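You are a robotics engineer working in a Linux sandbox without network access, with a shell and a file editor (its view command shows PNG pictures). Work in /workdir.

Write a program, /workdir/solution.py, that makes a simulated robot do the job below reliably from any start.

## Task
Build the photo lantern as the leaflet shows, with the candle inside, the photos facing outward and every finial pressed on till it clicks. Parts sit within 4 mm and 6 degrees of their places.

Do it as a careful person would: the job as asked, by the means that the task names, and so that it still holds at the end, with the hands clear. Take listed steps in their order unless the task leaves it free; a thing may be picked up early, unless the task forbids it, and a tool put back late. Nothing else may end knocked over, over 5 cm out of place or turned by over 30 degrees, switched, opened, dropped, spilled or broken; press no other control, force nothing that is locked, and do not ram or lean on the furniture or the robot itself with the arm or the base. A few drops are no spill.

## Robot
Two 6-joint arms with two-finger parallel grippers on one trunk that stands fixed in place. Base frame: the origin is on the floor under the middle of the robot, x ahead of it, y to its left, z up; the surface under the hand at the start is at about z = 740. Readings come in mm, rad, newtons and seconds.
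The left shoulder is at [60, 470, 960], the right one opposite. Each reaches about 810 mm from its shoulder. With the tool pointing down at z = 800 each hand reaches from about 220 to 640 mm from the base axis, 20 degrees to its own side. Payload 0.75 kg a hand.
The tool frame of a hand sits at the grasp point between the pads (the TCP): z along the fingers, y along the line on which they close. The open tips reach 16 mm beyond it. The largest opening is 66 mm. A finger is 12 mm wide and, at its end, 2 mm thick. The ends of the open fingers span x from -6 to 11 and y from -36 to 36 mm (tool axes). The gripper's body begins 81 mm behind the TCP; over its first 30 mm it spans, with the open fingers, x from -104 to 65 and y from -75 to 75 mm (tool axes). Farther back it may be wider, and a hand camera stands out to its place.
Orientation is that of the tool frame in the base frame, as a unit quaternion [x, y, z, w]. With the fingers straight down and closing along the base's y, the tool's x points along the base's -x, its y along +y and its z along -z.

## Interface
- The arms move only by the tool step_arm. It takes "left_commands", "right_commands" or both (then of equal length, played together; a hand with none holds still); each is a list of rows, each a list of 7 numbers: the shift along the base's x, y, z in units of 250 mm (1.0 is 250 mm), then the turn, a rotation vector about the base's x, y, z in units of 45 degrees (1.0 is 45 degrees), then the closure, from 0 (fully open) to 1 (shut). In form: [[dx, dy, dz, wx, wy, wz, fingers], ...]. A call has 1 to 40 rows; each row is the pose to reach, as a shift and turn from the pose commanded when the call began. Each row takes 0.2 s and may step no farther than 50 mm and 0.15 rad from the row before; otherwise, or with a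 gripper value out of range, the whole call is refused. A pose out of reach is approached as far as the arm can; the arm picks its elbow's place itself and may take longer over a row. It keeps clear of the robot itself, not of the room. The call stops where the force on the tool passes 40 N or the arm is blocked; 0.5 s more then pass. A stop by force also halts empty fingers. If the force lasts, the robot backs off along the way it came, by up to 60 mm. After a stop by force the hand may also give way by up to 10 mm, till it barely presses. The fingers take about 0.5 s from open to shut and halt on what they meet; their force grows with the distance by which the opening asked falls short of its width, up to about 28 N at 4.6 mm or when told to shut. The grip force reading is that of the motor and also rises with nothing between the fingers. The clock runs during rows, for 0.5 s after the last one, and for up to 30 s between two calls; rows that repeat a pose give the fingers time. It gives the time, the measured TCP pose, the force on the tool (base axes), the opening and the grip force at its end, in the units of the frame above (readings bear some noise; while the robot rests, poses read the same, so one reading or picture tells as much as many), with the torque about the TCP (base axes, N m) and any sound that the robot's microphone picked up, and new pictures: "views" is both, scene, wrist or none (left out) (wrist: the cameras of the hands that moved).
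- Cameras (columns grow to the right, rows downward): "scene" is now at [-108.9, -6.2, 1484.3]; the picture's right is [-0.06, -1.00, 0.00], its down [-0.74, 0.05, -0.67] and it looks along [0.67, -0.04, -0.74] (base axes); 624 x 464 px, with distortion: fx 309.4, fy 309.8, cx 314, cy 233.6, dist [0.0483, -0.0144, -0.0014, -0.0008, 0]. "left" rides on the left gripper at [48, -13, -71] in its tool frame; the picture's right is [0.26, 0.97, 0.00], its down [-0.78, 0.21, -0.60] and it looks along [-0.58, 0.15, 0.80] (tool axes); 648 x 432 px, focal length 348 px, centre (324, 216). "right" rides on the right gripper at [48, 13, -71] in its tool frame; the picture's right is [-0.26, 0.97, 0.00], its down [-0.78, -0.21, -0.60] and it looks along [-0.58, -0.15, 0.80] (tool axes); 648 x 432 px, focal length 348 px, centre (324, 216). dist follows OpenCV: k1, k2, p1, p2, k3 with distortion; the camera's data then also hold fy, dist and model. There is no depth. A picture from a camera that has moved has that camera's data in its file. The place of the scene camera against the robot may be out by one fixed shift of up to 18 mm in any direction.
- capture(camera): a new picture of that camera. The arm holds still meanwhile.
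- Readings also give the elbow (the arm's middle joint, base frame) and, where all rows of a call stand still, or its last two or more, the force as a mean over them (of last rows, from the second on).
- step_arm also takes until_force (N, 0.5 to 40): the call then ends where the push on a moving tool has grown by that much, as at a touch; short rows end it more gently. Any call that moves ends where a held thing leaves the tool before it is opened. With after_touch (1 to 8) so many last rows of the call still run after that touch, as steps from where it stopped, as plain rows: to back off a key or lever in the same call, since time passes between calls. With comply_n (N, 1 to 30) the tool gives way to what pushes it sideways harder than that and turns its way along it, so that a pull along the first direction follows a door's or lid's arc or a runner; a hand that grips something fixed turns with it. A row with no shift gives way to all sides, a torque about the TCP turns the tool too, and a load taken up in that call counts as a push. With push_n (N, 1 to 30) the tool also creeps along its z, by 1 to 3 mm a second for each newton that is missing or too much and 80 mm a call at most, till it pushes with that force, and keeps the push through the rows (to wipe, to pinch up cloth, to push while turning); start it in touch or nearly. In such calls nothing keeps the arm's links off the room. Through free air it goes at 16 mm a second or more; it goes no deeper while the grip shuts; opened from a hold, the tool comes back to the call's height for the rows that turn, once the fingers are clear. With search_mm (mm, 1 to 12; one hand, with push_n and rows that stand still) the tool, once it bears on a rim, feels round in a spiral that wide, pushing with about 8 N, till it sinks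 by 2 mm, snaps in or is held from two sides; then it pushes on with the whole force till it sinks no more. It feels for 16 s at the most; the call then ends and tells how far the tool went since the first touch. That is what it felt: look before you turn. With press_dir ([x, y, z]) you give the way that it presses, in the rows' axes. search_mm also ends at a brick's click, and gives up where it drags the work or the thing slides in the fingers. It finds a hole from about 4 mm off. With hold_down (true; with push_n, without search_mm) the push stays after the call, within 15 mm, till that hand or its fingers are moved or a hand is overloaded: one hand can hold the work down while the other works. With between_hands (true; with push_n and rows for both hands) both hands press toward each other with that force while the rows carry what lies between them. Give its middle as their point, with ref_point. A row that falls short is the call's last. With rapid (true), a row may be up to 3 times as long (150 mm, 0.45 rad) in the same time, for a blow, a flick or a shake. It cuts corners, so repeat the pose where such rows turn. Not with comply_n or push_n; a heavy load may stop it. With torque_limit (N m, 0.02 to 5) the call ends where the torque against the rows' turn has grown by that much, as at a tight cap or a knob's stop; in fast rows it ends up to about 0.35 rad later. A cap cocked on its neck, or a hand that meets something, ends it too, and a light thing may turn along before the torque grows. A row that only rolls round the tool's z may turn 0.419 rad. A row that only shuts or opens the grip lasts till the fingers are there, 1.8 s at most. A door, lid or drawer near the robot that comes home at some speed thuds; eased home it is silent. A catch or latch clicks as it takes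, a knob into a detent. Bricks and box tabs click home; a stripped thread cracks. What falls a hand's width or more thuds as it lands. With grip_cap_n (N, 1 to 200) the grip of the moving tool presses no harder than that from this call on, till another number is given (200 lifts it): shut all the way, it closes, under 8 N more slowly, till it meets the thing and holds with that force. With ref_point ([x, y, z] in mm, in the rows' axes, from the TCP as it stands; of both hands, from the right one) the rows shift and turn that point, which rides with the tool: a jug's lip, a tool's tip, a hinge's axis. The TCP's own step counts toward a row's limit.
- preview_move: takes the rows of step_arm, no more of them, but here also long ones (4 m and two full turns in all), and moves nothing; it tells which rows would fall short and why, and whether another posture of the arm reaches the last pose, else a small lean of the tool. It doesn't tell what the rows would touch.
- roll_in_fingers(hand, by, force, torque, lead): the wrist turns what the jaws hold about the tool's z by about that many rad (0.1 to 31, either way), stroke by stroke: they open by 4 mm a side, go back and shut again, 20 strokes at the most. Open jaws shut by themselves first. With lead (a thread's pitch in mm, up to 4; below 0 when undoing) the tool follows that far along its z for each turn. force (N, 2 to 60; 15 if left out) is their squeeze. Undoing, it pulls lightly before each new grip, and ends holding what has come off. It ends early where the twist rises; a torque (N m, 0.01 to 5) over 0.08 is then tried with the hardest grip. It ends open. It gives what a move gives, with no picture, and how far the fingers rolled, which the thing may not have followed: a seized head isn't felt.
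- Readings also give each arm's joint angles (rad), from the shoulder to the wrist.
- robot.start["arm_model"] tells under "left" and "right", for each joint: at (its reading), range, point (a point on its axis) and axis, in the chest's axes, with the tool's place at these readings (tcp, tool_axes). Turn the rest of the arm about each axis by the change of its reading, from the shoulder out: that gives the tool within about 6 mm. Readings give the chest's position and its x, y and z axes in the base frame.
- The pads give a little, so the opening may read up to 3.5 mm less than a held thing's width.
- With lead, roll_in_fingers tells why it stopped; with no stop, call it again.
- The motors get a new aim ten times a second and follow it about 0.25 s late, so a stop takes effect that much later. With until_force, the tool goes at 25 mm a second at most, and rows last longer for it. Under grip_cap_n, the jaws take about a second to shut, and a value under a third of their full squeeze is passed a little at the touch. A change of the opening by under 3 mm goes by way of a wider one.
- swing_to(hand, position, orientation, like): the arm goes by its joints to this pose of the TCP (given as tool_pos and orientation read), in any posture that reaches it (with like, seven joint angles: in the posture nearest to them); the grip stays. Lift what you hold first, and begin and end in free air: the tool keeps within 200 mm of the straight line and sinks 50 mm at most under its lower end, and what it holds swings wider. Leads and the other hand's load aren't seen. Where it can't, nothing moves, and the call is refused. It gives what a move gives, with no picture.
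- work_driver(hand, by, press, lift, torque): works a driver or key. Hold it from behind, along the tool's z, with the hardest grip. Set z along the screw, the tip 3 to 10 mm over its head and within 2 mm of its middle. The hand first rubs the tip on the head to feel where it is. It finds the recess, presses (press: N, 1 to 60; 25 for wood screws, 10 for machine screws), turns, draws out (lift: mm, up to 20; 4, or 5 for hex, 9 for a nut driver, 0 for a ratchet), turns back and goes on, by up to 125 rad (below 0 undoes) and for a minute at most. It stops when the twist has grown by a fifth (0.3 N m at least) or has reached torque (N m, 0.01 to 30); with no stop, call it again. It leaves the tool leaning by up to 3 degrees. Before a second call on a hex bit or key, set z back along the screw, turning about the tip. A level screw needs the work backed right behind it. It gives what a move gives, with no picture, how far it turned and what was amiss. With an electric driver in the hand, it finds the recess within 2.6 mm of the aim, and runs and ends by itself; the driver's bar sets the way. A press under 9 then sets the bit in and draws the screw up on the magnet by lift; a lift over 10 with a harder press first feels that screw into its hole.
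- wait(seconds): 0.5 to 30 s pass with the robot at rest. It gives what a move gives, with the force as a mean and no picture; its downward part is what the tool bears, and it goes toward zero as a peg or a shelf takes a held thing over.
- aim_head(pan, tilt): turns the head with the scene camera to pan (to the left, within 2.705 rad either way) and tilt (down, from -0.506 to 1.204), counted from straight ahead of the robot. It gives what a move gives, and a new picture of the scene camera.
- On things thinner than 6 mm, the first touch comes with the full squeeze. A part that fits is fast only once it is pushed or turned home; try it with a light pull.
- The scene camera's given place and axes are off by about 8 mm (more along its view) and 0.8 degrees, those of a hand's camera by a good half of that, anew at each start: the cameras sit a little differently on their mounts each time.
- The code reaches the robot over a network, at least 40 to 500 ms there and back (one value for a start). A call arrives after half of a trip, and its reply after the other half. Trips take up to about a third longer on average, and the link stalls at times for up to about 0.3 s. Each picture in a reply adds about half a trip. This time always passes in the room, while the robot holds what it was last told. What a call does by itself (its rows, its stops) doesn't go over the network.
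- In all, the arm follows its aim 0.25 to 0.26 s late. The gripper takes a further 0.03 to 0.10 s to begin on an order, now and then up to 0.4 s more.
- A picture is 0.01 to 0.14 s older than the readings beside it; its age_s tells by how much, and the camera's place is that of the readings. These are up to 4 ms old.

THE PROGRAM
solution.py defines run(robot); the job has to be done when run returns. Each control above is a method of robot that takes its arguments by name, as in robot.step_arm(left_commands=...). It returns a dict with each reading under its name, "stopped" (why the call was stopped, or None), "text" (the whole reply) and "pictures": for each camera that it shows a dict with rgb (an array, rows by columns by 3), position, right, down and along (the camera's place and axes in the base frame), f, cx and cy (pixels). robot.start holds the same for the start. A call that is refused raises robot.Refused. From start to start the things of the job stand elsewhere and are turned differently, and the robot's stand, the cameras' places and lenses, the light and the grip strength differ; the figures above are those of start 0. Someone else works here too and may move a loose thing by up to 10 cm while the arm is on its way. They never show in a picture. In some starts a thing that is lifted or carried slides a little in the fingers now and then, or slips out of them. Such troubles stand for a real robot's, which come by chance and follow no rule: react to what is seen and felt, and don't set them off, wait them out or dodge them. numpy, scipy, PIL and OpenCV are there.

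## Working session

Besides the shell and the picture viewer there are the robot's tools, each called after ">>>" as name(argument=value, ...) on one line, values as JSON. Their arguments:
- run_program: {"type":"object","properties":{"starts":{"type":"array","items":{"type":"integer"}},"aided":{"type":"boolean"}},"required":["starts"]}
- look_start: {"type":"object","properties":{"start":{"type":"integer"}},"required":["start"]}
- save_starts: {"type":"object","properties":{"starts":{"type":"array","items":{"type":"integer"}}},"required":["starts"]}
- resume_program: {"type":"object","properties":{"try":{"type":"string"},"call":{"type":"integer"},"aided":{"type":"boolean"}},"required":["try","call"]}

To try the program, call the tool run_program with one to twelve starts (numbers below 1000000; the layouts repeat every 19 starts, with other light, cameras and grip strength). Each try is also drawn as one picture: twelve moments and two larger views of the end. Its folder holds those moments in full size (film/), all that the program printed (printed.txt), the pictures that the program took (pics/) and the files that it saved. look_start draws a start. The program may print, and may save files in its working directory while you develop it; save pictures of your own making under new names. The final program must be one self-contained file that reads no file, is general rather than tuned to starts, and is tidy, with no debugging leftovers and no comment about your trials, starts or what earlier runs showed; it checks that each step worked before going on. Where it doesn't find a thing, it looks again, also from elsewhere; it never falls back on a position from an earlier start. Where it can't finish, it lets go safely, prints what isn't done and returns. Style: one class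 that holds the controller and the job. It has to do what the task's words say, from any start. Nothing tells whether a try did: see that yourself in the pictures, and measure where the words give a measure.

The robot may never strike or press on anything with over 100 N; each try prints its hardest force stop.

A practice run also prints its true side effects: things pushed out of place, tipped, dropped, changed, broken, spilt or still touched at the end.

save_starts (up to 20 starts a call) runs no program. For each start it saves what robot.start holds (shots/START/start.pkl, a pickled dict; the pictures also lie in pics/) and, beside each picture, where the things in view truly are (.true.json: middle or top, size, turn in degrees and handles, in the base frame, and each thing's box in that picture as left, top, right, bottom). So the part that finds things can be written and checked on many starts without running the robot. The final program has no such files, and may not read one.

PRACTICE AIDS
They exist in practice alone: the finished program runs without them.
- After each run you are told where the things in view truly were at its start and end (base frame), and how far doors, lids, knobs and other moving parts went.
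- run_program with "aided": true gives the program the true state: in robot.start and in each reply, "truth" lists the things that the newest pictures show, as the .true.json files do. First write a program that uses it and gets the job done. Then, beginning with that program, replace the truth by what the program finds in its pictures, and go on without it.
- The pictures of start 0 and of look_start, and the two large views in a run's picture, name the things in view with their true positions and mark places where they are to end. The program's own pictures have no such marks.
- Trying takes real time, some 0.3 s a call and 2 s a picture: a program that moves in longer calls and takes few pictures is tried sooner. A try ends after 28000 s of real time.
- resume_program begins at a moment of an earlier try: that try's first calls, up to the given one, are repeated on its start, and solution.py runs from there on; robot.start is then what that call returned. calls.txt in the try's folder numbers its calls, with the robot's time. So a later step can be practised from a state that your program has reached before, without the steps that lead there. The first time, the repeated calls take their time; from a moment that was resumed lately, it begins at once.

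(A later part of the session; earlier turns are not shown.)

>>> run_program(starts=[19,20,21,22,23,24,25,26,27,28,31,33], aided=true)

```text
start 19: the program ran to its end; ended at 585 s after 232 calls; force stops 0; side effects: lantern pillar is still touched; picture: runs/014_start19/film.png
truly, at the start (base frame, mm): lantern base middle [532.0, -58.0, 752.0], turned 34.0 degrees; lantern pillar middle [536.0, 367.0, 813.0], turned -91.0 degrees; lantern pillar middle [535.0, 323.0, 813.0], turned -91.0 degrees; lantern pillar middle [535.0, 279.0, 813.0], turned -91.0 degrees; lantern pillar middle [534.0, 235.0, 813.0], turned -91.0 degrees; lantern pillar middle [533.0, 191.0, 813.0], turned -91.0 degrees; lantern pillar middle [532.0, 147.0, 813.0], turned -91.0 degrees; battery candle middle [322.0, -192.0, 774.0], turned 43.0 degrees; lantern top middle [376.0, 290.0, 753.0], turned -101.0 degrees; blue photo slide middle [502.0, -346.0, 809.0], turned -99.0 degrees; orange photo slide middle [520.0, -257.0, 809.0], turned -99.0 degrees; green photo slide middle [562.0, -446.0, 809.0], turned -99.0 degrees; blue photo slide middle [594.0, -269.0, 809.0], turned -99.0 degrees; orange photo slide middle [488.0, -434.0, 809.0], turned -99.0 degrees; green photo slide middle [580.0, -358.0, 809.0], turned -99.0 degrees; gold finial middle [312.0, -328.0, 752.0], turned -51.0 degrees
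truly, at the end (base frame, mm): lantern base middle [369.0, 12.0, 752.0], turned 39.0 degrees; lantern pillar middle [383.0, -69.0, 812.0], turned -108.0 degrees; lantern pillar middle [446.0, -17.0, 812.0], turned -95.0 degrees; lantern pillar middle [306.0, -39.0, 812.0], turned -102.0 degrees; lantern pillar middle [438.0, 58.0, 820.0], turned -94.0 degrees; lantern pillar middle [533.0, 191.0, 813.0], turned -91.0 degrees; lantern pillar middle [532.0, 147.0, 813.0], turned -91.0 degrees; battery candle middle [322.0, -192.0, 774.0], turned 43.0 degrees; lantern top middle [376.0, 290.0, 753.0], turned -101.0 degrees; blue photo slide middle [502.0, -346.0, 809.0], turned -99.0 degrees; orange photo slide middle [520.0, -257.0, 809.0], turned -99.0 degrees; green photo slide middle [562.0, -446.0, 809.0], turned -99.0 degrees; blue photo slide middle [594.0, -269.0, 809.0], turned -99.0 degrees; orange photo slide middle [488.0, -434.0, 809.0], turned -99.0 degrees; green photo slide middle [580.0, -358.0, 809.0], turned -99.0 degrees; gold finial middle [312.0, -328.0, 752.0], turned -51.0 degrees
Trying again: the pillar 4 did not go all the way in
[232/47] Traceback (most recent call last):
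  File "solution.py", line 1252, in seat
    raise RuntimeError(f"the {arm.held.name} did not go all the way in")
RuntimeError: the pillar 4 did not go all the way in

During handling of the above exception, another exception occurred:

Traceback (most recent call last):
Refused: row 1 steps farther than a row can; nothing moved

[232/47] end real 669 s, clock 584.6

start 20: the program ran to its end; ended at 898 s after 332 calls; force stops 0; side effects: lantern pillar is still touched; lantern pillar does not stay where it was left; picture: runs/014_start20/film.png
truly, at the start (base frame, mm): lantern base middle [536.0, 90.0, 752.0], turned -16.0 degrees; lantern pillar middle [543.0, 487.0, 813.0], turned -69.0 degrees; lantern pillar middle [559.0, 446.0, 813.0], turned -69.0 degrees; lantern pillar middle [575.0, 405.0, 813.0], turned -69.0 degrees; lantern pillar middle [591.0, 364.0, 813.0], turned -69.0 degrees; lantern pillar middle [607.0, 323.0, 813.0], turned -69.0 degrees; lantern pillar middle [623.0, 282.0, 813.0], turned -69.0 degrees; battery candle middle [465.0, 274.0, 774.0], turned 50.0 degrees; lantern top middle [397.0, 496.0, 753.0], turned -84.0 degrees; blue photo slide middle [481.0, -208.0, 809.0], turned -93.0 degrees; orange photo slide middle [490.0, -118.0, 809.0], turned -93.0 degrees; green photo slide middle [551.0, -302.0, 809.0], turned -93.0 degrees; blue photo slide middle [565.0, -123.0, 809.0], turned -93.0 degrees; orange photo slide middle [476.0, -298.0, 809.0], turned -93.0 degrees; green photo slide middle [560.0, -212.0, 809.0], turned -93.0 degrees; gold finial middle [301.0, -199.0, 752.0], turned -55.0 degrees
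truly, at the end (base frame, mm): lantern base middle [370.0, 15.0, 752.0], turned -18.0 degrees; lantern pillar middle [391.0, -71.0, 820.0], turned -115.0 degrees; lantern pillar middle [559.0, 446.0, 813.0], turned -69.0 degrees; lantern pillar middle [575.0, 405.0, 813.0], turned -69.0 degrees; lantern pillar middle [591.0, 364.0, 813.0], turned -69.0 degrees; lantern pillar middle [607.0, 323.0, 813.0], turned -69.0 degrees; lantern pillar middle [623.0, 282.0, 813.0], turned -69.0 degrees; battery candle middle [465.0, 274.0, 774.0], turned 50.0 degrees; lantern top middle [397.0, 496.0, 753.0], turned -84.0 degrees; blue photo slide middle [481.0, -208.0, 809.0], turned -93.0 degrees; orange photo slide middle [490.0, -118.0, 809.0], turned -93.0 degrees; green photo slide middle [551.0, -302.0, 809.0], turned -93.0 degrees; blue photo slide middle [565.0, -123.0, 809.0], turned -93.0 degrees; orange photo slide middle [476.0, -298.0, 809.0], turned -93.0 degrees; green photo slide middle [560.0, -212.0, 809.0], turned -93.0 degrees; gold finial middle [301.0, -199.0, 752.0], turned -55.0 degrees
Trying again: the pillar 1 did not go in
Trying again: the pillar 1 did not go in
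[332/59] Traceback (most recent call last):
  File "solution.py", line 1252, in seat
    raise RuntimeError(f"the {arm.held.name} did not go all the way in")
RuntimeError: the pillar 1 did not go all the way in

[332/59] end real 1017 s, clock 898.3

start 21: the program ran to its end; ended at 906 s after 347 calls; force stops 0; side effects: lantern pillar is still touched; lantern pillar does not stay where it was left; picture: runs/014_start21/film.png
truly, at the start (base frame, mm): lantern base middle [518.0, 11.0, 752.0], turned 0.0 degrees; lantern pillar middle [515.0, 426.0, 813.0], turned -97.0 degrees; lantern pillar middle [509.0, 382.0, 813.0], turned -97.0 degrees; lantern pillar middle [503.0, 339.0, 813.0], turned -97.0 degrees; lantern pillar middle [497.0, 295.0, 813.0], turned -97.0 degrees; lantern pillar middle [492.0, 251.0, 813.0], turned -97.0 degrees; lantern pillar middle [486.0, 208.0, 813.0], turned -97.0 degrees; battery candle middle [592.0, 309.0, 774.0], turned -75.0 degrees; lantern top middle [329.0, 273.0, 753.0], turned 0.0 degrees; blue photo slide middle [391.0, -237.0, 809.0], turned -88.0 degrees; orange photo slide middle [391.0, -147.0, 809.0], turned -88.0 degrees; green photo slide middle [469.0, -324.0, 809.0], turned -88.0 degrees; blue photo slide middle [466.0, -144.0, 809.0], turned -88.0 degrees; orange photo slide middle [394.0, -327.0, 809.0], turned -88.0 degrees; green photo slide middle [470.0, -234.0, 809.0], turned -88.0 degrees; gold finial middle [355.0, -68.0, 752.0], turned 177.0 degrees
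truly, at the end (base frame, mm): lantern base middle [385.0, 24.0, 752.0], turned -2.0 degrees; lantern pillar middle [424.0, -48.0, 812.0], turned -111.0 degrees; lantern pillar middle [467.0, 21.0, 812.0], turned -81.0 degrees; lantern pillar middle [342.0, -45.0, 812.0], turned -111.0 degrees; lantern pillar middle [429.0, 94.0, 812.0], turned -88.0 degrees; lantern pillar middle [308.0, 18.0, 821.0], turned -96.0 degrees; battery candle middle [592.0, 309.0, 774.0], turned -75.0 degrees; lantern top middle [329.0, 273.0, 753.0], turned 0.0 degrees; blue photo slide middle [391.0, -237.0, 809.0], turned -88.0 degrees; orange photo slide middle [391.0, -147.0, 809.0], turned -88.0 degrees; green photo slide middle [469.0, -324.0, 809.0], turned -88.0 degrees; blue photo slide middle [466.0, -144.0, 809.0], turned -88.0 degrees; orange photo slide middle [394.0, -327.0, 809.0], turned -88.0 degrees; green photo slide middle [470.0, -234.0, 809.0], turned -88.0 degrees; gold finial middle [471.0, 533.0, 752.0], turned 43.0 degrees; gold finial middle [539.0, -208.0, 752.0], turned 151.0 degrees
Trying again: the base is not where it was
Trying again: the pillar 5 did not go all the way in
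Trying again: the pillar 5 did not go all the way in
[347/66] Traceback (most recent call last):
  File "solution.py", line 1252, in seat
    raise RuntimeError(f"the {arm.held.name} did not go all the way in")
RuntimeError: the pillar 5 did not go all the way in

[347/66] end real 987 s, clock 905.5

start 22: the program ran to its end; ended at 785 s after 275 calls; force stops 0; side effects: lantern pillar is still touched; lantern pillar does not stay where it was left; picture: runs/014_start22/film.png
truly, at the start (base frame, mm): lantern base middle [442.0, -51.0, 752.0], turned -1.0 degrees; lantern pillar middle [567.0, 303.0, 813.0], turned -90.0 degrees; lantern pillar middle [567.0, 259.0, 813.0], turned -90.0 degrees; lantern pillar middle [567.0, 215.0, 813.0], turned -90.0 degrees; lantern pillar middle [567.0, 171.0, 813.0], turned -90.0 degrees; lantern pillar middle [567.0, 127.0, 813.0], turned -90.0 degrees; lantern pillar middle [567.0, 83.0, 813.0], turned -90.0 degrees; battery candle middle [368.0, 95.0, 774.0], turned -29.0 degrees; lantern top middle [362.0, 345.0, 753.0], turned 147.0 degrees; blue photo slide middle [391.0, -299.0, 809.0], turned -99.0 degrees; orange photo slide middle [410.0, -211.0, 809.0], turned -99.0 degrees; green photo slide middle [451.0, -400.0, 809.0], turned -99.0 degrees; blue photo slide middle [484.0, -223.0, 809.0], turned -99.0 degrees; orange photo slide middle [377.0, -388.0, 809.0], turned -99.0 degrees; green photo slide middle [469.0, -312.0, 809.0], turned -99.0 degrees; gold finial middle [512.0, 153.0, 752.0], turned 98.0 degrees
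truly, at the end (base frame, mm): lantern base middle [368.0, 1.0, 752.0], turned -4.0 degrees; lantern pillar middle [404.0, -73.0, 812.0], turned -112.0 degrees; lantern pillar middle [449.0, -5.0, 812.0], turned -92.0 degrees; lantern pillar middle [325.0, -73.0, 821.0], turned -97.0 degrees; lantern pillar middle [566.0, 171.0, 813.0], turned -90.0 degrees; lantern pillar middle [566.0, 127.0, 813.0], turned -90.0 degrees; lantern pillar middle [567.0, 83.0, 813.0], turned -90.0 degrees; battery candle middle [416.0, 189.0, 774.0], turned 61.0 degrees; lantern top middle [362.0, 345.0, 753.0], turned 147.0 degrees; blue photo slide middle [391.0, -299.0, 809.0], turned -99.0 degrees; orange photo slide middle [410.0, -211.0, 809.0], turned -99.0 degrees; green photo slide middle [451.0, -400.0, 809.0], turned -99.0 degrees; blue photo slide middle [484.0, -223.0, 809.0], turned -99.0 degrees; orange photo slide middle [377.0, -388.0, 809.0], turned -99.0 degrees; green photo slide middle [469.0, -312.0, 809.0], turned -99.0 degrees; gold finial middle [576.0, -147.0, 752.0], turned 56.0 degrees
Trying again: the pillar 2 did not go in
Trying again: the pillar 3 did not go all the way in
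[275/52] Traceback (most recent call last):
  File "solution.py", line 1252, in seat
    raise RuntimeError(f"the {arm.held.name} did not go all the way in")
RuntimeError: the pillar 3 did not go all the way in

During handling of the above exception, another exception occurred:

Traceback (most recent call last):
Refused: row 1 steps farther than a row can; nothing moved

[275/52] end real 824 s, clock 784.1

start 23: the program ran to its end; ended at 782 s after 263 calls; force stops 0; side effects: lantern pillar is still touched; lantern pillar does not stay where it was left; picture: runs/014_start23/film.png
truly, at the start (base frame, mm): lantern base middle [435.0, 56.0, 752.0], turned 12.0 degrees; lantern pillar middle [515.0, 422.0, 813.0], turned -93.0 degrees; lantern pillar middle [512.0, 378.0, 813.0], turned -93.0 degrees; lantern pillar middle [510.0, 334.0, 813.0], turned -93.0 degrees; lantern pillar middle [507.0, 290.0, 813.0], turned -93.0 degrees; lantern pillar middle [505.0, 246.0, 813.0], turned -93.0 degrees; lantern pillar middle [502.0, 202.0, 813.0], turned -93.0 degrees; battery candle middle [592.0, 211.0, 774.0], turned 69.0 degrees; lantern top middle [324.0, 428.0, 753.0], turned -115.0 degrees; blue photo slide middle [384.0, -285.0, 809.0], turned -87.0 degrees; orange photo slide middle [383.0, -195.0, 809.0], turned -87.0 degrees; green photo slide middle [464.0, -371.0, 809.0], turned -87.0 degrees; blue photo slide middle [458.0, -191.0, 809.0], turned -87.0 degrees; orange photo slide middle [389.0, -375.0, 809.0], turned -87.0 degrees; green photo slide middle [463.0, -281.0, 809.0], turned -87.0 degrees; gold finial middle [593.0, -163.0, 752.0], turned 80.0 degrees
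truly, at the end (base frame, mm): lantern base middle [352.0, 29.0, 752.0], turned 11.0 degrees; lantern pillar middle [408.0, -36.0, 817.0], turned -105.0 degrees; lantern pillar middle [507.0, 290.0, 813.0], turned -93.0 degrees; lantern pillar middle [504.0, 246.0, 813.0], turned -93.0 degrees; lantern pillar middle [502.0, 202.0, 813.0], turned -93.0 degrees; lantern top middle [324.0, 428.0, 753.0], turned -115.0 degrees; blue photo slide middle [384.0, -285.0, 809.0], turned -87.0 degrees; orange photo slide middle [383.0, -195.0, 809.0], turned -87.0 degrees; green photo slide middle [464.0, -371.0, 809.0], turned -87.0 degrees; blue photo slide middle [458.0, -191.0, 809.0], turned -87.0 degrees; orange photo slide middle [389.0, -375.0, 809.0], turned -87.0 degrees; green photo slide middle [463.0, -281.0, 809.0], turned -87.0 degrees; gold finial middle [593.0, -163.0, 752.0], turned 80.0 degrees; gold finial middle [399.0, 239.0, 752.0], turned -140.0 degrees; gold finial middle [438.0, -471.0, 752.0], turned -174.0 degrees; gold finial middle [266.0, -288.0, 752.0], turned -126.0 degrees
Trying again: the pillar 1 did not go in
Trying again: the pillar 1 did not go in
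[263/52] Traceback (most recent call last):
  File "solution.py", line 1252, in seat
    raise RuntimeError(f"the {arm.held.name} did not go all the way in")
RuntimeError: the pillar 1 did not go all the way in

[263/52] end real 888 s, clock 782.0

start 24: the program ran to its end; ended at 552 s after 226 calls; force stops 0; side effects: lantern base is still touched; lantern pillar is still touched; picture: runs/014_start24/film.png
truly, at the start (base frame, mm): lantern base middle [513.0, 171.0, 752.0], turned 177.0 degrees; lantern pillar middle [590.0, 537.0, 813.0], turned -89.0 degrees; lantern pillar middle [590.0, 493.0, 813.0], turned -89.0 degrees; lantern pillar middle [591.0, 449.0, 813.0], turned -89.0 degrees; lantern pillar middle [592.0, 405.0, 813.0], turned -89.0 degrees; lantern pillar middle [592.0, 361.0, 813.0], turned -89.0 degrees; lantern pillar middle [593.0, 317.0, 813.0], turned -89.0 degrees; battery candle middle [685.0, 292.0, 774.0], turned -97.0 degrees; lantern top middle [442.0, 547.0, 753.0], turned 100.0 degrees; blue photo slide middle [507.0, -137.0, 809.0], turned -97.0 degrees; orange photo slide middle [522.0, -48.0, 809.0], turned -97.0 degrees; green photo slide middle [570.0, -235.0, 809.0], turned -97.0 degrees; blue photo slide middle [596.0, -57.0, 809.0], turned -97.0 degrees; orange photo slide middle [495.0, -226.0, 809.0], turned -97.0 degrees; green photo slide middle [585.0, -147.0, 809.0], turned -97.0 degrees; gold finial middle [654.0, -218.0, 752.0], turned 29.0 degrees
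truly, at the end (base frame, mm): lantern base middle [264.0, 483.0, 795.0], turned -112.0 degrees; lantern pillar middle [337.0, 409.0, 808.0], turned -83.0 degrees; lantern pillar middle [367.0, 486.0, 807.0], turned -162.0 degrees; lantern pillar middle [328.0, 546.0, 846.0], turned -8.0 degrees; lantern pillar middle [439.0, 161.0, 850.0], turned -64.0 degrees; lantern pillar middle [592.0, 361.0, 813.0], turned -89.0 degrees; lantern pillar middle [593.0, 317.0, 813.0], turned -89.0 degrees; battery candle middle [685.0, 292.0, 774.0], turned -97.0 degrees; lantern top middle [442.0, 547.0, 753.0], turned 100.0 degrees; blue photo slide middle [507.0, -137.0, 809.0], turned -97.0 degrees; orange photo slide middle [522.0, -48.0, 809.0], turned -97.0 degrees; green photo slide middle [570.0, -235.0, 809.0], turned -97.0 degrees; blue photo slide middle [596.0, -57.0, 809.0], turned -97.0 degrees; orange photo slide middle [495.0, -226.0, 809.0], turned -97.0 degrees; green photo slide middle [585.0, -147.0, 809.0], turned -97.0 degrees; gold finial middle [654.0, -218.0, 752.0], turned 29.0 degrees
Trying again: the pillar 4 did not go all the way in
[221/45] !! step_arm None {'heard': 'thud'}
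Trying again: the base is not where it was
[226/48] Traceback (most recent call last):
  File "solution.py", line 1206, in look_at_goal
    raise RuntimeError(f"the {plate.name} is not where it was")
RuntimeError: the base is not where it was

[226/48] end real 641 s, clock 551.9

start 25: the program ran to its end; ended at 420 s after 167 calls; force stops 0; side effects: lantern pillar is still touched; picture: runs/014_start25/film.png
truly, at the start (base frame, mm): lantern base middle [505.0, 38.0, 752.0], turned -119.0 degrees; lantern pillar middle [558.0, 452.0, 813.0], turned -94.0 degrees; lantern pillar middle [555.0, 408.0, 813.0], turned -94.0 degrees; lantern pillar middle [553.0, 364.0, 813.0], turned -94.0 degrees; lantern pillar middle [550.0, 321.0, 813.0], turned -94.0 degrees; lantern pillar middle [547.0, 277.0, 813.0], turned -94.0 degrees; lantern pillar middle [544.0, 233.0, 813.0], turned -94.0 degrees; battery candle middle [315.0, 216.0, 774.0], turned 97.0 degrees; lantern top middle [408.0, 422.0, 753.0], turned 89.0 degrees; blue photo slide middle [418.0, -257.0, 809.0], turned -89.0 degrees; orange photo slide middle [421.0, -167.0, 809.0], turned -89.0 degrees; green photo slide middle [495.0, -345.0, 809.0], turned -89.0 degrees; blue photo slide middle [496.0, -165.0, 809.0], turned -89.0 degrees; orange photo slide middle [420.0, -347.0, 809.0], turned -89.0 degrees; green photo slide middle [497.0, -255.0, 809.0], turned -89.0 degrees; gold finial middle [319.0, 68.0, 752.0], turned 167.0 degrees
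truly, at the end (base frame, mm): lantern base middle [365.0, 16.0, 752.0], turned -115.0 degrees; lantern pillar middle [415.0, -54.0, 815.0], turned -102.0 degrees; lantern pillar middle [553.0, 408.0, 813.0], turned -93.0 degrees; lantern pillar middle [551.0, 365.0, 813.0], turned -93.0 degrees; lantern pillar middle [549.0, 321.0, 813.0], turned -93.0 degrees; lantern pillar middle [546.0, 277.0, 813.0], turned -93.0 degrees; lantern pillar middle [544.0, 233.0, 813.0], turned -93.0 degrees; battery candle middle [315.0, 216.0, 774.0], turned 97.0 degrees; lantern top middle [408.0, 422.0, 753.0], turned 89.0 degrees; blue photo slide middle [418.0, -257.0, 809.0], turned -89.0 degrees; orange photo slide middle [421.0, -167.0, 809.0], turned -89.0 degrees; green photo slide middle [495.0, -345.0, 809.0], turned -89.0 degrees; blue photo slide middle [496.0, -165.0, 809.0], turned -89.0 degrees; orange photo slide middle [420.0, -347.0, 809.0], turned -89.0 degrees; green photo slide middle [497.0, -255.0, 809.0], turned -89.0 degrees; gold finial middle [326.0, -159.0, 752.0], turned -132.0 degrees
Trying again: the pillar 1 did not go all the way in
[167/37] Traceback (most recent call last):
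  File "solution.py", line 1252, in seat
    raise RuntimeError(f"the {arm.held.name} did not go all the way in")
RuntimeError: the pillar 1 did not go all the way in

During handling of the above exception, another exception occurred:

Traceback (most recent call last):
Refused: row 1 steps farther than a row can; nothing moved

[167/37] end real 431 s, clock 420.0

start 26: the program ran to its end; ended at 630 s after 218 calls; force stops 0; side effects: lantern pillar is still touched; lantern pillar does not stay where it was left; picture: runs/014_start26/film.png
truly, at the start (base frame, mm): lantern base middle [522.0, -64.0, 752.0], turned 176.0 degrees; lantern pillar middle [546.0, 343.0, 813.0], turned -88.0 degrees; lantern pillar middle [547.0, 299.0, 813.0], turned -88.0 degrees; lantern pillar middle [548.0, 255.0, 813.0], turned -88.0 degrees; lantern pillar middle [549.0, 211.0, 813.0], turned -88.0 degrees; lantern pillar middle [551.0, 167.0, 813.0], turned -88.0 degrees; lantern pillar middle [552.0, 123.0, 813.0], turned -88.0 degrees; battery candle middle [302.0, -115.0, 774.0], turned 160.0 degrees; lantern top middle [365.0, 277.0, 753.0], turned 166.0 degrees; blue photo slide middle [437.0, -345.0, 809.0], turned -90.0 degrees; orange photo slide middle [442.0, -255.0, 809.0], turned -90.0 degrees; green photo slide middle [512.0, -435.0, 809.0], turned -90.0 degrees; blue photo slide middle [517.0, -255.0, 809.0], turned -90.0 degrees; orange photo slide middle [437.0, -435.0, 809.0], turned -90.0 degrees; green photo slide middle [517.0, -345.0, 809.0], turned -90.0 degrees; gold finial middle [380.0, -552.0, 752.0], turned 133.0 degrees
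truly, at the end (base frame, mm): lantern base middle [369.0, 13.0, 752.0], turned 162.0 degrees; lantern pillar middle [389.0, -71.0, 817.0], turned -139.0 degrees; lantern pillar middle [547.0, 299.0, 813.0], turned -88.0 degrees; lantern pillar middle [548.0, 255.0, 813.0], turned -88.0 degrees; lantern pillar middle [549.0, 211.0, 813.0], turned -88.0 degrees; lantern pillar middle [551.0, 167.0, 813.0], turned -88.0 degrees; lantern pillar middle [552.0, 123.0, 813.0], turned -88.0 degrees; battery candle middle [302.0, -115.0, 774.0], turned 160.0 degrees; lantern top middle [365.0, 277.0, 753.0], turned 166.0 degrees; blue photo slide middle [437.0, -345.0, 809.0], turned -90.0 degrees; orange photo slide middle [442.0, -255.0, 809.0], turned -90.0 degrees; green photo slide middle [512.0, -435.0, 809.0], turned -90.0 degrees; blue photo slide middle [517.0, -255.0, 809.0], turned -90.0 degrees; orange photo slide middle [437.0, -435.0, 809.0], turned -90.0 degrees; green photo slide middle [517.0, -345.0, 809.0], turned -90.0 degrees; gold finial middle [380.0, -552.0, 752.0], turned 133.0 degrees
Trying again: the pillar 1 did not go in
Trying again: the pillar 1 did not go all the way in
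[218/43] Traceback (most recent call last):
  File "solution.py", line 1252, in seat
    raise RuntimeError(f"the {arm.held.name} did not go all the way in")
RuntimeError: the pillar 1 did not go all the way in

During handling of the above exception, another exception occurred:

Traceback (most recent call last):
Refused: row 1 steps farther than a row can; nothing moved

[218/43] end real 690 s, clock 629.9

start 27: the program ran to its end; ended at 675 s after 241 calls; force stops 0; side effects: lantern pillar is still touched; picture: runs/014_start27/film.png
truly, at the start (base frame, mm): lantern base middle [375.0, 106.0, 752.0], turned 180.0 degrees; lantern pillar middle [586.0, 490.0, 813.0], turned -84.0 degrees; lantern pillar middle [591.0, 446.0, 813.0], turned -84.0 degrees; lantern pillar middle [595.0, 403.0, 813.0], turned -84.0 degrees; lantern pillar middle [599.0, 359.0, 813.0], turned -84.0 degrees; lantern pillar middle [603.0, 315.0, 813.0], turned -84.0 degrees; lantern pillar middle [608.0, 271.0, 813.0], turned -84.0 degrees; battery candle middle [542.0, 113.0, 774.0], turned 119.0 degrees; lantern top middle [392.0, 335.0, 753.0], turned -90.0 degrees; blue photo slide middle [510.0, -207.0, 809.0], turned -91.0 degrees; orange photo slide middle [516.0, -117.0, 809.0], turned -91.0 degrees; green photo slide middle [583.0, -298.0, 809.0], turned -91.0 degrees; blue photo slide middle [591.0, -118.0, 809.0], turned -91.0 degrees; orange photo slide middle [508.0, -296.0, 809.0], turned -91.0 degrees; green photo slide middle [589.0, -208.0, 809.0], turned -91.0 degrees; gold finial middle [338.0, -154.0, 752.0], turned 5.0 degrees
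truly, at the end (base frame, mm): lantern base middle [361.0, 19.0, 752.0], turned -179.0 degrees; lantern pillar middle [403.0, -51.0, 812.0], turned -104.0 degrees; lantern pillar middle [450.0, 14.0, 830.0], turned -103.0 degrees; lantern pillar middle [594.0, 402.0, 813.0], turned -84.0 degrees; battery candle middle [542.0, 113.0, 774.0], turned 119.0 degrees; lantern top middle [392.0, 335.0, 753.0], turned -90.0 degrees; blue photo slide middle [510.0, -207.0, 809.0], turned -91.0 degrees; orange photo slide middle [516.0, -117.0, 809.0], turned -91.0 degrees; green photo slide middle [583.0, -298.0, 809.0], turned -91.0 degrees; blue photo slide middle [591.0, -118.0, 809.0], turned -91.0 degrees; orange photo slide middle [508.0, -296.0, 809.0], turned -91.0 degrees; green photo slide middle [589.0, -208.0, 809.0], turned -91.0 degrees; gold finial middle [338.0, -154.0, 752.0], turned 5.0 degrees; gold finial middle [408.0, -228.0, 752.0], turned 34.0 degrees; gold finial middle [336.0, -282.0, 752.0], turned -130.0 degrees; gold finial middle [474.0, 470.0, 752.0], turned 38.0 degrees
Trying again: the pillar 1 is not where it was
Trying again: the pillar 1 is not where it was
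Trying again: the pillar 2 is not where it was
Trying again: the pillar 2 did not go all the way in
[241/51] Traceback (most recent call last):
  File "solution.py", line 1252, in seat
    raise RuntimeError(f"the {arm.held.name} did not go all the way in")
RuntimeError: the pillar 2 did not go all the way in

During handling of the above exception, another exception occurred:

Traceback (most recent call last):
Refused: row 1 steps farther than a row can; nothing moved

[241/51] end real 717 s, clock 674.4

start 28: the program ran to its end; ended at 1152 s after 440 calls; force stops 0; side effects: lantern pillar is still touched; picture: runs/014_start28/film.png
truly, at the start (base frame, mm): lantern base middle [548.0, -6.0, 752.0], turned -28.0 degrees; lantern pillar middle [590.0, 378.0, 813.0], turned -83.0 degrees; lantern pillar middle [595.0, 335.0, 813.0], turned -83.0 degrees; lantern pillar middle [601.0, 291.0, 813.0], turned -83.0 degrees; lantern pillar middle [606.0, 247.0, 813.0], turned -83.0 degrees; lantern pillar middle [612.0, 204.0, 813.0], turned -83.0 degrees; lantern pillar middle [618.0, 160.0, 813.0], turned -83.0 degrees; battery candle middle [331.0, -42.0, 774.0], turned -155.0 degrees; lantern top middle [400.0, 401.0, 753.0], turned -170.0 degrees; blue photo slide middle [437.0, -295.0, 809.0], turned -90.0 degrees; orange photo slide middle [442.0, -205.0, 809.0], turned -90.0 degrees; green photo slide middle [512.0, -385.0, 809.0], turned -90.0 degrees; blue photo slide middle [517.0, -205.0, 809.0], turned -90.0 degrees; orange photo slide middle [437.0, -385.0, 809.0], turned -90.0 degrees; green photo slide middle [517.0, -295.0, 809.0], turned -90.0 degrees; gold finial middle [373.0, 88.0, 752.0], turned 145.0 degrees
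truly, at the end (base frame, mm): lantern base middle [376.0, 1.0, 752.0], turned -21.0 degrees; lantern pillar middle [452.0, -29.0, 812.0], turned -103.0 degrees; lantern pillar middle [317.0, -57.0, 821.0], turned -98.0 degrees; lantern pillar middle [605.0, 247.0, 813.0], turned -82.0 degrees; lantern pillar middle [611.0, 204.0, 813.0], turned -82.0 degrees; lantern pillar middle [617.0, 160.0, 813.0], turned -82.0 degrees; battery candle middle [468.0, -565.0, 774.0], turned 145.0 degrees; lantern top middle [400.0, 401.0, 753.0], turned -170.0 degrees; blue photo slide middle [437.0, -295.0, 809.0], turned -90.0 degrees; orange photo slide middle [442.0, -205.0, 809.0], turned -90.0 degrees; green photo slide middle [512.0, -385.0, 809.0], turned -90.0 degrees; blue photo slide middle [517.0, -205.0, 809.0], turned -90.0 degrees; orange photo slide middle [437.0, -385.0, 809.0], turned -90.0 degrees; green photo slide middle [517.0, -295.0, 809.0], turned -90.0 degrees; gold finial middle [334.0, -340.0, 752.0], turned -7.0 degrees; gold finial middle [356.0, -138.0, 752.0], turned -106.0 degrees
Trying again: the base is not where it was
Trying again: the pillar 1 did not go in
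Trying again: the pillar 1 did not go in
Trying again: the pillar 3 did not go all the way in
[440/74] Traceback (most recent call last):
  File "solution.py", line 1252, in seat
    raise RuntimeError(f"the {arm.held.name} did not go all the way in")
RuntimeError: the pillar 3 did not go all the way in

During handling of the above exception, another exception occurred:

Traceback (most recent call last):
Refused: row 1 steps farther than a row can; nothing moved

[440/74] end real 1300 s, clock 1151.8

start 31: the program ran to its end; ended at 371 s after 129 calls; force stops 0; side effects: lantern pillar is still touched; lantern pillar does not stay where it was left; picture: runs/014_start31/film.png
truly, at the start (base frame, mm): lantern base middle [482.0, 13.0, 752.0], turned -90.0 degrees; lantern pillar middle [586.0, 371.0, 813.0], turned -84.0 degrees; lantern pillar middle [591.0, 328.0, 813.0], turned -84.0 degrees; lantern pillar middle [595.0, 284.0, 813.0], turned -84.0 degrees; lantern pillar middle [600.0, 240.0, 813.0], turned -84.0 degrees; lantern pillar middle [605.0, 197.0, 813.0], turned -84.0 degrees; lantern pillar middle [610.0, 153.0, 813.0], turned -84.0 degrees; battery candle middle [641.0, -30.0, 774.0], turned -25.0 degrees; lantern top middle [369.0, 397.0, 753.0], turned -145.0 degrees; blue photo slide middle [400.0, -279.0, 809.0], turned -92.0 degrees; orange photo slide middle [407.0, -189.0, 809.0], turned -92.0 degrees; green photo slide middle [472.0, -371.0, 809.0], turned -92.0 degrees; blue photo slide middle [482.0, -192.0, 809.0], turned -92.0 degrees; orange photo slide middle [397.0, -369.0, 809.0], turned -92.0 degrees; green photo slide middle [479.0, -282.0, 809.0], turned -92.0 degrees; gold finial middle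 [432.0, 151.0, 752.0], turned 159.0 degrees
truly, at the end (base frame, mm): lantern base middle [353.0, 4.0, 752.0], turned -90.0 degrees; lantern pillar middle [427.0, -41.0, 816.0], turned -104.0 degrees; lantern pillar middle [590.0, 328.0, 813.0], turned -84.0 degrees; lantern pillar middle [595.0, 284.0, 813.0], turned -84.0 degrees; lantern pillar middle [600.0, 240.0, 813.0], turned -84.0 degrees; lantern pillar middle [605.0, 197.0, 813.0], turned -84.0 degrees; lantern pillar middle [610.0, 153.0, 813.0], turned -84.0 degrees; battery candle middle [641.0, -30.0, 774.0], turned -25.0 degrees; lantern top middle [369.0, 397.0, 753.0], turned -145.0 degrees; blue photo slide middle [400.0, -279.0, 809.0], turned -92.0 degrees; orange photo slide middle [407.0, -189.0, 809.0], turned -92.0 degrees; green photo slide middle [472.0, -371.0, 809.0], turned -92.0 degrees; blue photo slide middle [482.0, -192.0, 809.0], turned -92.0 degrees; orange photo slide middle [397.0, -369.0, 809.0], turned -92.0 degrees; green photo slide middle [479.0, -282.0, 809.0], turned -92.0 degrees; gold finial middle [432.0, 151.0, 752.0], turned 159.0 degrees
Trying again: the pillar 1 did not go all the way in
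[129/33] Traceback (most recent call last):
  File "solution.py", line 1252, in seat
    raise RuntimeError(f"the {arm.held.name} did not go all the way in")
RuntimeError: the pillar 1 did not go all the way in

During handling of the above exception, another exception occurred:

Traceback (most recent call last):
Refused: row 1 steps farther than a row can; nothing moved

[129/33] end real 362 s, clock 370.1

start 33: the program ran to its end; ended at 394 s after 142 calls; force stops 0; side effects: lantern pillar is still touched; picture: runs/014_start33/film.png
truly, at the start (base frame, mm): lantern base middle [497.0, 148.0, 752.0], turned 153.0 degrees; lantern pillar middle [589.0, 527.0, 813.0], turned -92.0 degrees; lantern pillar middle [588.0, 483.0, 813.0], turned -92.0 degrees; lantern pillar middle [586.0, 439.0, 813.0], turned -92.0 degrees; lantern pillar middle [585.0, 395.0, 813.0], turned -92.0 degrees; lantern pillar middle [583.0, 351.0, 813.0], turned -92.0 degrees; lantern pillar middle [582.0, 307.0, 813.0], turned -92.0 degrees; battery candle middle [299.0, 100.0, 774.0], turned 150.0 degrees; lantern top middle [360.0, 431.0, 753.0], turned -14.0 degrees; blue photo slide middle [387.0, -145.0, 809.0], turned -90.0 degrees; orange photo slide middle [392.0, -55.0, 809.0], turned -90.0 degrees; green photo slide middle [462.0, -235.0, 809.0], turned -90.0 degrees; blue photo slide middle [467.0, -55.0, 809.0], turned -90.0 degrees; orange photo slide middle [387.0, -235.0, 809.0], turned -90.0 degrees; green photo slide middle [467.0, -145.0, 809.0], turned -90.0 degrees; gold finial middle [504.0, -308.0, 752.0], turned -9.0 degrees
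truly, at the end (base frame, mm): lantern base middle [332.0, 110.0, 752.0], turned 142.0 degrees; lantern pillar middle [588.0, 483.0, 813.0], turned -92.0 degrees; lantern pillar middle [404.0, 53.0, 821.0], turned 154.0 degrees; battery candle middle [477.0, 574.0, 774.0], turned -150.0 degrees; lantern top middle [360.0, 431.0, 753.0], turned -14.0 degrees; blue photo slide middle [387.0, -145.0, 809.0], turned -90.0 degrees; orange photo slide middle [392.0, -55.0, 809.0], turned -90.0 degrees; green photo slide middle [462.0, -235.0, 809.0], turned -90.0 degrees; blue photo slide middle [467.0, -55.0, 809.0], turned -90.0 degrees; orange photo slide middle [387.0, -235.0, 809.0], turned -90.0 degrees; green photo slide middle [467.0, -145.0, 809.0], turned -90.0 degrees; gold finial middle [504.0, -308.0, 752.0], turned -9.0 degrees; gold finial middle [488.0, 330.0, 752.0], turned 89.0 degrees; gold finial middle [568.0, -117.0, 752.0], turned -11.0 degrees; gold finial middle [279.0, -81.0, 752.0], turned -34.0 degrees; gold finial middle [535.0, -36.0, 752.0], turned 32.0 degrees
Trying again: the pillar 3 is not where it was
Trying again: the pillar 3 did not go all the way in
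[142/36] Traceback (most recent call last):
  File "solution.py", line 1252, in seat
    raise RuntimeError(f"the {arm.held.name} did not go all the way in")
RuntimeError: the pillar 3 did not go all the way in

During handling of the above exception, another exception occurred:

Traceback (most recent call last):
Refused: row 1 steps farther than a row can; nothing moved

[142/36] end real 415 s, clock 393.2
```

```bash
cd /workdir
grep -A75 -m1 "STEP set_pillar" runs/014_start31/trace.txt | cut -c1-170 | grep -v "^  File\|^    "
```

```text
[90/28] STEP set_pillar clock 269.7 real 264
[90/28] set_pillar
[90/28] plan . pillar 1 . [425.8 -36.4 746. ] . 45 -> ('left', np.float64(1.02), 'tilt 14', array([-0.1,  0.6,  1.4, -0.2,  0.9,  0.6]))
[90/28] pick pillar 1 . 35
[90/28] take_hold pillar 1 .
[92/28] travel right [ 300. -470. 1080.] -> [-1.2 -1.1  0.1  0.2 -0.1 -0.2] F [6.2 1.4 3.6]
[93/28] set_fingers left 27 -> 27.1
[94/28] travel left [586.5 371.9 876.5] -> [ 0.4  2.4 -1.6  0.  -0.1  0.3] F [0.6 0.5 3.5]
[95/29]    fit brown share 0.79 n 117 [-0.9  0.1  1.  -0.2 -0.2  0. ] at [584.5 373.  747. ]
[95/29] find . pillar 1 10 -> True
[96/29] glide left [585.2 372.4 837.5] 14 -> [-0.5 -1.  -0.7  0.   0.1 -0.1] F [ 0.8 -0.1  4.4]
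[96/29] align left [585.2 372.4 837.5] 1.8 0.020943951023931952 2 -> [-0.5 -1.  -0.7  0.   0.1 -0.1] F [ 0.8 -0.1  4.4]
[98/29] set_fingers left 0 -> 10.3
[99/29] glide left [586.1 373.4 873.2] 10 -> [ 1.  -0.4  2.4  0.1  0.1 -0.2] F [ 0.3 -0.6 -6.4]
[101/29] travel left [412.5 -13.7 874.7] -> [ 2.7  1.2 -1.3  0.  -0.1  0.3] F [-0.1 -0.8  3.1]
[102/30]    fit brown share 0.80 n 130 [ 0.6 -1.9 -0.4 -1.  -0.5 -0.1] at [409.3 -15.2 784.3]
[102/30] see_held left . -> True
[102/30]    fit wood share 1.00 n 93 [-0.1  0.   0.  -0.  -0.1  0. ] at [354.4   4.2 740. ]
[102/30] find . base 6 -> True
[103/30] glide left [426.8 -37.5 863.1] 14 -> [ 0.1 -1.6  0.1  0.3  0.1 -0.4] F [-8.8 12.4  0.5]
[103/30] align left [426.8 -37.5 863.1] 3.5 0.013962634015954637 -> [ 0.1 -1.6  0.1  0.3  0.1 -0.4] F [-8.8 12.4  0.5]
[104/31]    fit brown share 0.82 n 135 [-1.7  2.  -0.2  0.9  0.8 -0.1] at [424.1 -32.9 771.2]
[104/31] see_held left . -> True
[104/31]    fit wood share 0.98 n 61 [-0.   0.3 -0.  -0.  -0.1 -0. ] at [354.3   4.4 740. ]
[104/31] find . base 6 -> True
[105/31] land left [25.  -0.9 88.4] [425.6 -36.1 766.1] 0.012 -> [-3.9  2.2 -1.6]
[106/31] land left [25.  -0.9 88.4] [425.6 -36.1 766.1] 0.012 -> [2.1 2.1 2.2]
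[107/31] land left [25.  -0.9 88.4] [425.6 -36.1 766.1] 0.012 -> [-1.5  1.3 -1.8]
[108/31] land left [25.  -0.9 88.4] [425.6 -36.1 766.1] 0.012 -> [-0.5 -0.8 -0.8]
[109/31] descend left [25.  -0.9 88.4] 6.733349665678361 -> [426.  -37.4 764. ] F [-11.1  14.3   4.8]
[110/31] land left [25.  -0.9 88.4] [425.9 -36.1 766.1] 0.012 -> [ 1.7  0.2 -0.8]
[111/31] land left [25.  -0.9 88.4] [425.9 -36.1 766.1] 0.012 -> [-0.9  0.5  0.9]
[112/31] land left [25.  -0.9 88.4] [425.9 -36.1 766.1] 0.012 -> [ 0.3  0.3 -0.7]
[113/31] descend left [25.  -0.9 88.4] 6.817870837630494 -> [428.5 -39.3 764. ] F [-11.2  14.8   2.4]
[114/31] land left [25.  -0.9 88.4] [425.5 -35.5 766.1] 0.012 -> [ 0.   0.3 -0.6]
[115/31] descend left [25.  -0.9 88.4] 6.942934171590082 -> [427.1 -37.1 763.9] F [-6.3  8.7  4.7]
[115/31] feel_for left [25.  -0.9 88.4] [425.6 -36.1 763.6] . . 5 3 -> False
[116/31] land left [25.  -0.9 88.4] [425.6 -36.1 771.6] -> [-2.6 -0.4 -1.2]
[117/32]    fit brown share 0.75 n 125 [-0.4  1.2  0.1  0.7  0.2 -0.1] at [423.6 -33.1 770.4]
[117/32] see_held left . -> True
[117/32]    fit wood share 1.00 n 59 [-0.1 -0.2  0.   0.  -0.1  0. ] at [354.3   4.2 740. ]
[117/32] find . base 6 -> True
[118/32] glide left [427.2 -38.1 863.3] 14 -> [ 1.5 -2.4  1.8 -0.8 -0.6  0.2] F [ 13.7 -19.1  -2.2]
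[119/32] align left [427.2 -38.1 863.3] 3.5 0.013962634015954637 -> [ 0.  -0.1 -0.9  0.   0.1 -0. ] F [ 0.5 -1.5  3.2]
[120/33]    fit brown share 0.72 n 123 [-0.5  0.8 -0.   0.4  0.2 -0.1] at [425.4 -35.4 772.5]
[120/33] see_held left . -> True
[120/33]    fit wood share 0.98 n 50 [ 0.1  0.1  0.4 -0.  -0.1  0. ] at [354.4   4.3 740.4]
[120/33] find . base 6 -> True
[121/33] land left [27.1 -0.7 87.8] [425.7 -36.2 766.5] 0.012 -> [-0.9 -1.   0.9]
[122/33] land left [27.1 -0.7 87.8] [425.7 -36.2 766.5] 0.012 -> [-0.   0.6  0.8]
[123/33] descend left [27.1 -0.7 87.8] 8.328675542984797 -> [427.  -37.2 763.9] F [-10.4  13.5   2.9]
[124/33] land left [27.1 -0.7 87.8] [425.5 -36.3 766.5] 0.012 -> [-0.8  0.9 -2.5]
[125/33] land left [27.1 -0.7 87.8] [425.5 -36.3 766.5] 0.012 -> [2.7 0.6 0.3]
[126/33] land left [27.1 -0.7 87.8] [425.5 -36.3 766.5] 0.012 -> [-0.4 -1.   0.6]
[127/33] descend left [27.1 -0.7 87.8] 8.06902892442099 -> [424.8 -35.6 759. ] F [-6.6  9.4  1.7]
[127/33] feel_for left [27.1 -0.7 87.8] [425.7 -36.2 764. ] . . 5 3 -> True
[128/33] glide left [427.7 -38.9 834.2] 4 -> [-1.3  2.3 -7.1  0.9  0.4 -0.2] F [ 5.8 -7.8  7.7]
[128/33] push_home left [425.7 -36.2 746.5] 4 -> 3.022179697774277
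[128/33] TROUBLE RuntimeError('the pillar 1 did not go all the way in')
[129/33] Traceback (most recent call last):
RuntimeError: the pillar 1 did not go all the way in

During handling of the above exception, another exception occurred:

Traceback (most recent call last):
```

```bash
cd /workdir && grep -A100 -m1 "STEP set_pillar" runs/014_start20/trace.txt | cut -c1-150 | grep -v "find \|see_held\|set_fingers"
```

```text
[128/32] STEP set_pillar clock 358.7 real 362
[128/32] set_pillar
[128/32] plan . pillar 1 . [387.7 -64.9 746. ] . 45 -> ('left', np.float64(1.07), 'tilt 14', array([ 0.1,  0.5,  1.7, -0.1,  0.8,  0.6]))
[128/32] pick pillar 1 . 35
[128/32] take_hold pillar 1 .
[130/32] travel right [ 300. -470. 1080.] -> [-0.9 -0.1 -1.2  0.1  0.  -0.1] F [6.3 1.1 3.4]
[132/32] travel left [547.4 488.1 876.5] -> [ 0.9  0.  -1.9 -0.2 -0.2  0.2] F [ 3.9 -0.5  4.1]
[133/33]    fit brown share 0.75 n 117 [-0.9  0.3  1.4  0.1 -0.4 -0. ] at [543.2 488.9 747.4]
[134/33] glide left [543.8 488.2 837.9] 14 -> [-0.3 -0.6 -1.2  0.2 -0.1 -0. ] F [ 1.3 -0.9  2.9]
[134/33] align left [543.8 488.2 837.9] 1.8 0.020943951023931952 2 -> [-0.3 -0.6 -1.2  0.2 -0.1 -0. ] F [ 1.3 -0.9  2.9]
[137/33] glide left [544.7 488.5 874. ] 10 -> [ 1.2  1.1  3.3  0.3 -0.3 -0.1] F [-0.2  0.2 -6.3]
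[139/33] travel left [375.7 -41.2 875.1] -> [ 0.6  0.4 -0.8  0.   0.6  0.3] F [ 1.4 -3.8  3.5]
[140/34]    fit brown share 0.83 n 145 [ 1.  -1.3 -1.1 -1.  -1.1 -0.1] at [375.9 -40.6 783.2]
[140/34]    fit wood share 1.00 n 99 [ 0.5 -0.2  0.8 -0.1  0.   0.1] at [371.4  15.1 740.8]
[141/34] glide left [390.1 -67.5 864.9] 14 -> [ 0.1 -1.4  1.   0.  -0.1 -0.3] F [-12.1  19.3  -1. ]
[141/34] align left [390.1 -67.5 864.9] 3.5 0.013962634015954637 -> [ 0.1 -1.4  1.   0.  -0.1 -0.3] F [-12.1  19.3  -1. ]
[142/35]    fit brown share 0.89 n 157 [-1.5  1.7 -0.2  1.3  1.1 -0.1] at [386.7 -62.1 771.1]
[142/35]    fit wood share 1.00 n 74 [ 0.1  0.1  0.6 -0.1 -0.   0. ] at [371.5  15.2 740.6]
[143/35] glide left [390.  -66.9 865.1] 14 -> [-1.  -0.3  0.4 -0.2 -0.3 -0.3] F [ 14.4 -21.1  -0.7]
[143/35] align left [390.  -66.9 865.1] 3.5 0.013962634015954637 -> [-1.  -0.3  0.4 -0.2 -0.3 -0.3] F [ 14.4 -21.1  -0.7]
[144/36]    fit brown share 0.81 n 143 [-0.5  0.6  0.   0.4  0.3 -0.1] at [388.6 -63.8 771.8]
[144/36]    fit wood share 1.00 n 72 [-0.  -0.2  0.6 -0.1 -0.   0. ] at [371.5  15.  740.6]
[145/36] land left [26.6 -0.4 89.1] [388.5 -65.2 766.8] 0.012 -> [2.1 1.5 0.2]
[146/36] land left [26.6 -0.4 89.1] [388.5 -65.2 766.8] 0.012 -> [-1.   0.9  1.1]
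[147/36] land left [26.6 -0.4 89.1] [388.5 -65.2 766.8] 0.012 -> [-4.6  0.6 -2.1]
[148/36] land left [26.6 -0.4 89.1] [388.5 -65.2 766.8] 0.012 -> [ 0.5 -0.8 -1.4]
[149/36] descend left [26.6 -0.4 89.1] 6.085568600565011 -> [390.2 -68.5 765. ] F [-5.   7.3  3.5]
[150/36] land left [26.6 -0.4 89.1] [388.5 -64.9 766.8] 0.012 -> [ 1.7  1.  -0.5]
[151/36] land left [26.6 -0.4 89.1] [388.5 -64.9 766.8] 0.012 -> [ 0.2 -1.7  2.2]
[152/36] land left [26.6 -0.4 89.1] [388.5 -64.9 766.8] 0.012 -> [-0.4  1.  -0.1]
[153/36] land left [26.6 -0.4 89.1] [388.5 -64.9 766.8] 0.012 -> [0.6 0.2 0.2]
[154/36] descend left [26.6 -0.4 89.1] 7.6626716534580055 -> [390.9 -68.2 764.8] F [-9.2 13.5  2.1]
[155/36] land left [26.6 -0.4 89.1] [388.1 -64.5 766.8] 0.012 -> [-1.9 -0.5 -1.4]
[156/36] land left [26.6 -0.4 89.1] [388.1 -64.5 766.8] 0.012 -> [0.5 1.8 0.5]
[157/36] land left [26.6 -0.4 89.1] [388.1 -64.5 766.8] 0.012 -> [-1.4 -1.1 -0.9]
[158/36] land left [26.6 -0.4 89.1] [388.1 -64.5 766.8] 0.012 -> [-0.  -0.6  0.8]
[159/36] descend left [26.6 -0.4 89.1] 8.270195555959504 -> [388.8 -67.2 765. ] F [-10.6  17.7   4.2]
[159/36] feel_for left [26.6 -0.4 89.1] [388.5 -65.2 764.3] . . 5 3 -> False
[160/36] land left [26.6 -0.4 89.1] [388.5 -65.2 772.3] -> [1.9 1.2 1.5]
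[161/37]    fit brown share 0.82 n 146 [ 0.4 -0.6  0.  -0.3 -0.2 -0.1] at [390.9 -66.8 773.8]
[161/37]    fit wood share 1.00 n 71 [ 0.1  0.2  0.6 -0.1 -0.  -0. ] at [371.6  15.2 740.6]
[162/37] land left [25.9 -0.4 89.2] [388.6 -65.  766.8] 0.012 -> [-4.3 -0.2 -2.2]
[163/37] land left [25.9 -0.4 89.2] [388.6 -65.  766.8] 0.012 -> [ 2.2 -0.1 -0.3]
[164/37] land left [25.9 -0.4 89.2] [388.6 -65.  766.8] 0.012 -> [-0.5 -0.6  0.4]
[165/37] descend left [25.9 -0.4 89.2] 7.893644697695436 -> [390.3 -68.2 764.9] F [ 2.9 -5.5  5.2]
[166/37] land left [25.9 -0.4 89.2] [388.9 -65.3 766.8] 0.012 -> [-3.1 -0.3  0.8]
[167/37] land left [25.9 -0.4 89.2] [388.9 -65.3 766.8] 0.012 -> [2.3 0.5 2.5]
[168/37] land left [25.9 -0.4 89.2] [388.9 -65.3 766.8] 0.012 -> [-3.4 -1.1 -2.9]
[169/37] land left [25.9 -0.4 89.2] [388.9 -65.3 766.8] 0.012 -> [-0.6  1.1 -0.5]
[170/37] descend left [25.9 -0.4 89.2] 6.994738041389269 -> [391.6 -66.4 764.7] F [-12.1  17.3   3.7]
[171/37] land left [25.9 -0.4 89.2] [388.9 -65.5 766.8] 0.012 -> [ 0.1 -1.4  1.1]
[172/37] land left [25.9 -0.4 89.2] [388.9 -65.5 766.8] 0.012 -> [-3.1  0.5 -2.2]
[173/37] land left [25.9 -0.4 89.2] [388.9 -65.5 766.8] 0.012 -> [ 1.4  0.4 -0.8]
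[174/37] land left [25.9 -0.4 89.2] [388.9 -65.5 766.8] 0.012 -> [-0.7  0.4  1.3]
[175/37] descend left [25.9 -0.4 89.2] 8.781604057945401 -> [389.9 -66.6 765. ] F [-8.  14.3  3.6]
[175/37] feel_for left [25.9 -0.4 89.2] [388.6 -65.  764.3] . . 5 3 -> False
[176/37] land left [25.9 -0.4 89.2] [388.6 -65.  772.3] -> [ 2.8 -0.5 -1.1]
[177/38]    fit brown share 0.78 n 137 [-0.9  1.6  0.1  1.   0.6 -0.1] at [388.3 -65.5 770.2]
[177/38]    fit wood share 0.99 n 73 [-0.1 -0.3  0.6 -0.1 -0.  -0. ] at [371.5  14.9 740.6]
[178/38] glide left [389.9 -67.1 865. ] 14 -> [-1.4 -0.3  0.7 -0.1 -0.1 -0.5] F [ 13.3 -21.7  -1.6]
[178/38] align left [389.9 -67.1 865. ] 3.5 0.013962634015954637 -> [-1.4 -0.3  0.7 -0.1 -0.1 -0.5] F [ 13.3 -21.7  -1.6]
[179/39]    fit brown share 0.82 n 146 [ 0.2 -0.2 -0.2 -0.1 -0.1 -0.1] at [390.2 -65.1 771.2]
[179/39]    fit wood share 1.00 n 73 [ 0.2  0.2  0.5 -0.1 -0.   0. ] at [371.7  15.1 740.5]
[180/39] land left [27.5 -0.4 88.9] [388.7 -65.1 766.7] 0.012 -> [ 0.5 -1.5  0.5]
[181/39] land left [27.5 -0.4 88.9] [388.7 -65.1 766.7] 0.012 -> [-1.6 -0.5 -1. ]
[182/39] land left [27.5 -0.4 88.9] [388.7 -65.1 766.7] 0.012 -> [-3.5 -0.7 -2.2]
[183/39] land left [27.5 -0.4 88.9] [388.7 -65.1 766.7] 0.012 -> [ 0.4  0.3 -1. ]
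[184/39] descend left [27.5 -0.4 88.9] 6.453356957627648 -> [391.2 -67.1 764.7] F [-10.   14.2   2.1]
[185/39] land left [27.5 -0.4 88.9] [388.5 -64.5 766.7] 0.012 -> [-0.9  0.4 -0.4]
[186/39] land left [27.5 -0.4 88.9] [388.5 -64.5 766.7] 0.012 -> [-1.1 -0.3 -1.4]
[187/39] land left [27.5 -0.4 88.9] [388.5 -64.5 766.7] 0.012 -> [ 0.6 -1.   0.1]
[188/39] descend left [27.5 -0.4 88.9] 7.569888091248458 -> [389.3 -66.3 764.6] F [-10.3  15.4   4.2]
[189/39] land left [27.5 -0.4 88.9] [388.4 -64.4 766.7] 0.012 -> [-0.5  0.9  0.6]
[190/39] land left [27.5 -0.4 88.9] [388.4 -64.4 766.7] 0.012 -> [2.3 0.1 2.4]
[191/39] land left [27.5 -0.4 88.9] [388.4 -64.4 766.7] 0.012 -> [-2.1  0.9 -2. ]
[192/39] land left [27.5 -0.4 88.9] [388.4 -64.4 766.7] 0.012 -> [-0.1  0.1 -0. ]
[193/39] descend left [27.5 -0.4 88.9] 7.468055861583252 -> [389.6 -66.  764.9] F [-8.6 13.2  3.2]
[193/39] feel_for left [27.5 -0.4 88.9] [388.7 -65.1 764.2] . . 5 3 -> False
[194/39] land left [27.5 -0.4 88.9] [388.7 -65.1 772.2] -> [ 0.3 -0.1  2.4]
[195/40]    fit brown share 0.78 n 139 [-0.7  0.6  0.2  0.3  0.4 -0.1] at [388.1 -64.8 774.6]
[195/40]    fit wood share 1.00 n 71 [-0.2 -0.2  0.6 -0.2 -0.  -0. ] at [371.5  14.9 740.6]
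[196/40] land left [28.2 -0.7 88.5] [388.4 -65.2 766.8] 0.012 -> [-1.7 -1.1 -1.7]
[197/40] land left [28.2 -0.7 88.5] [388.4 -65.2 766.8] 0.012 -> [ 0.2  0.5 -1.6]
[198/40] descend left [28.2 -0.7 88.5] 5.940420917477468 -> [391.1 -67.8 765. ] F [-1.2  0.   4.6]
```

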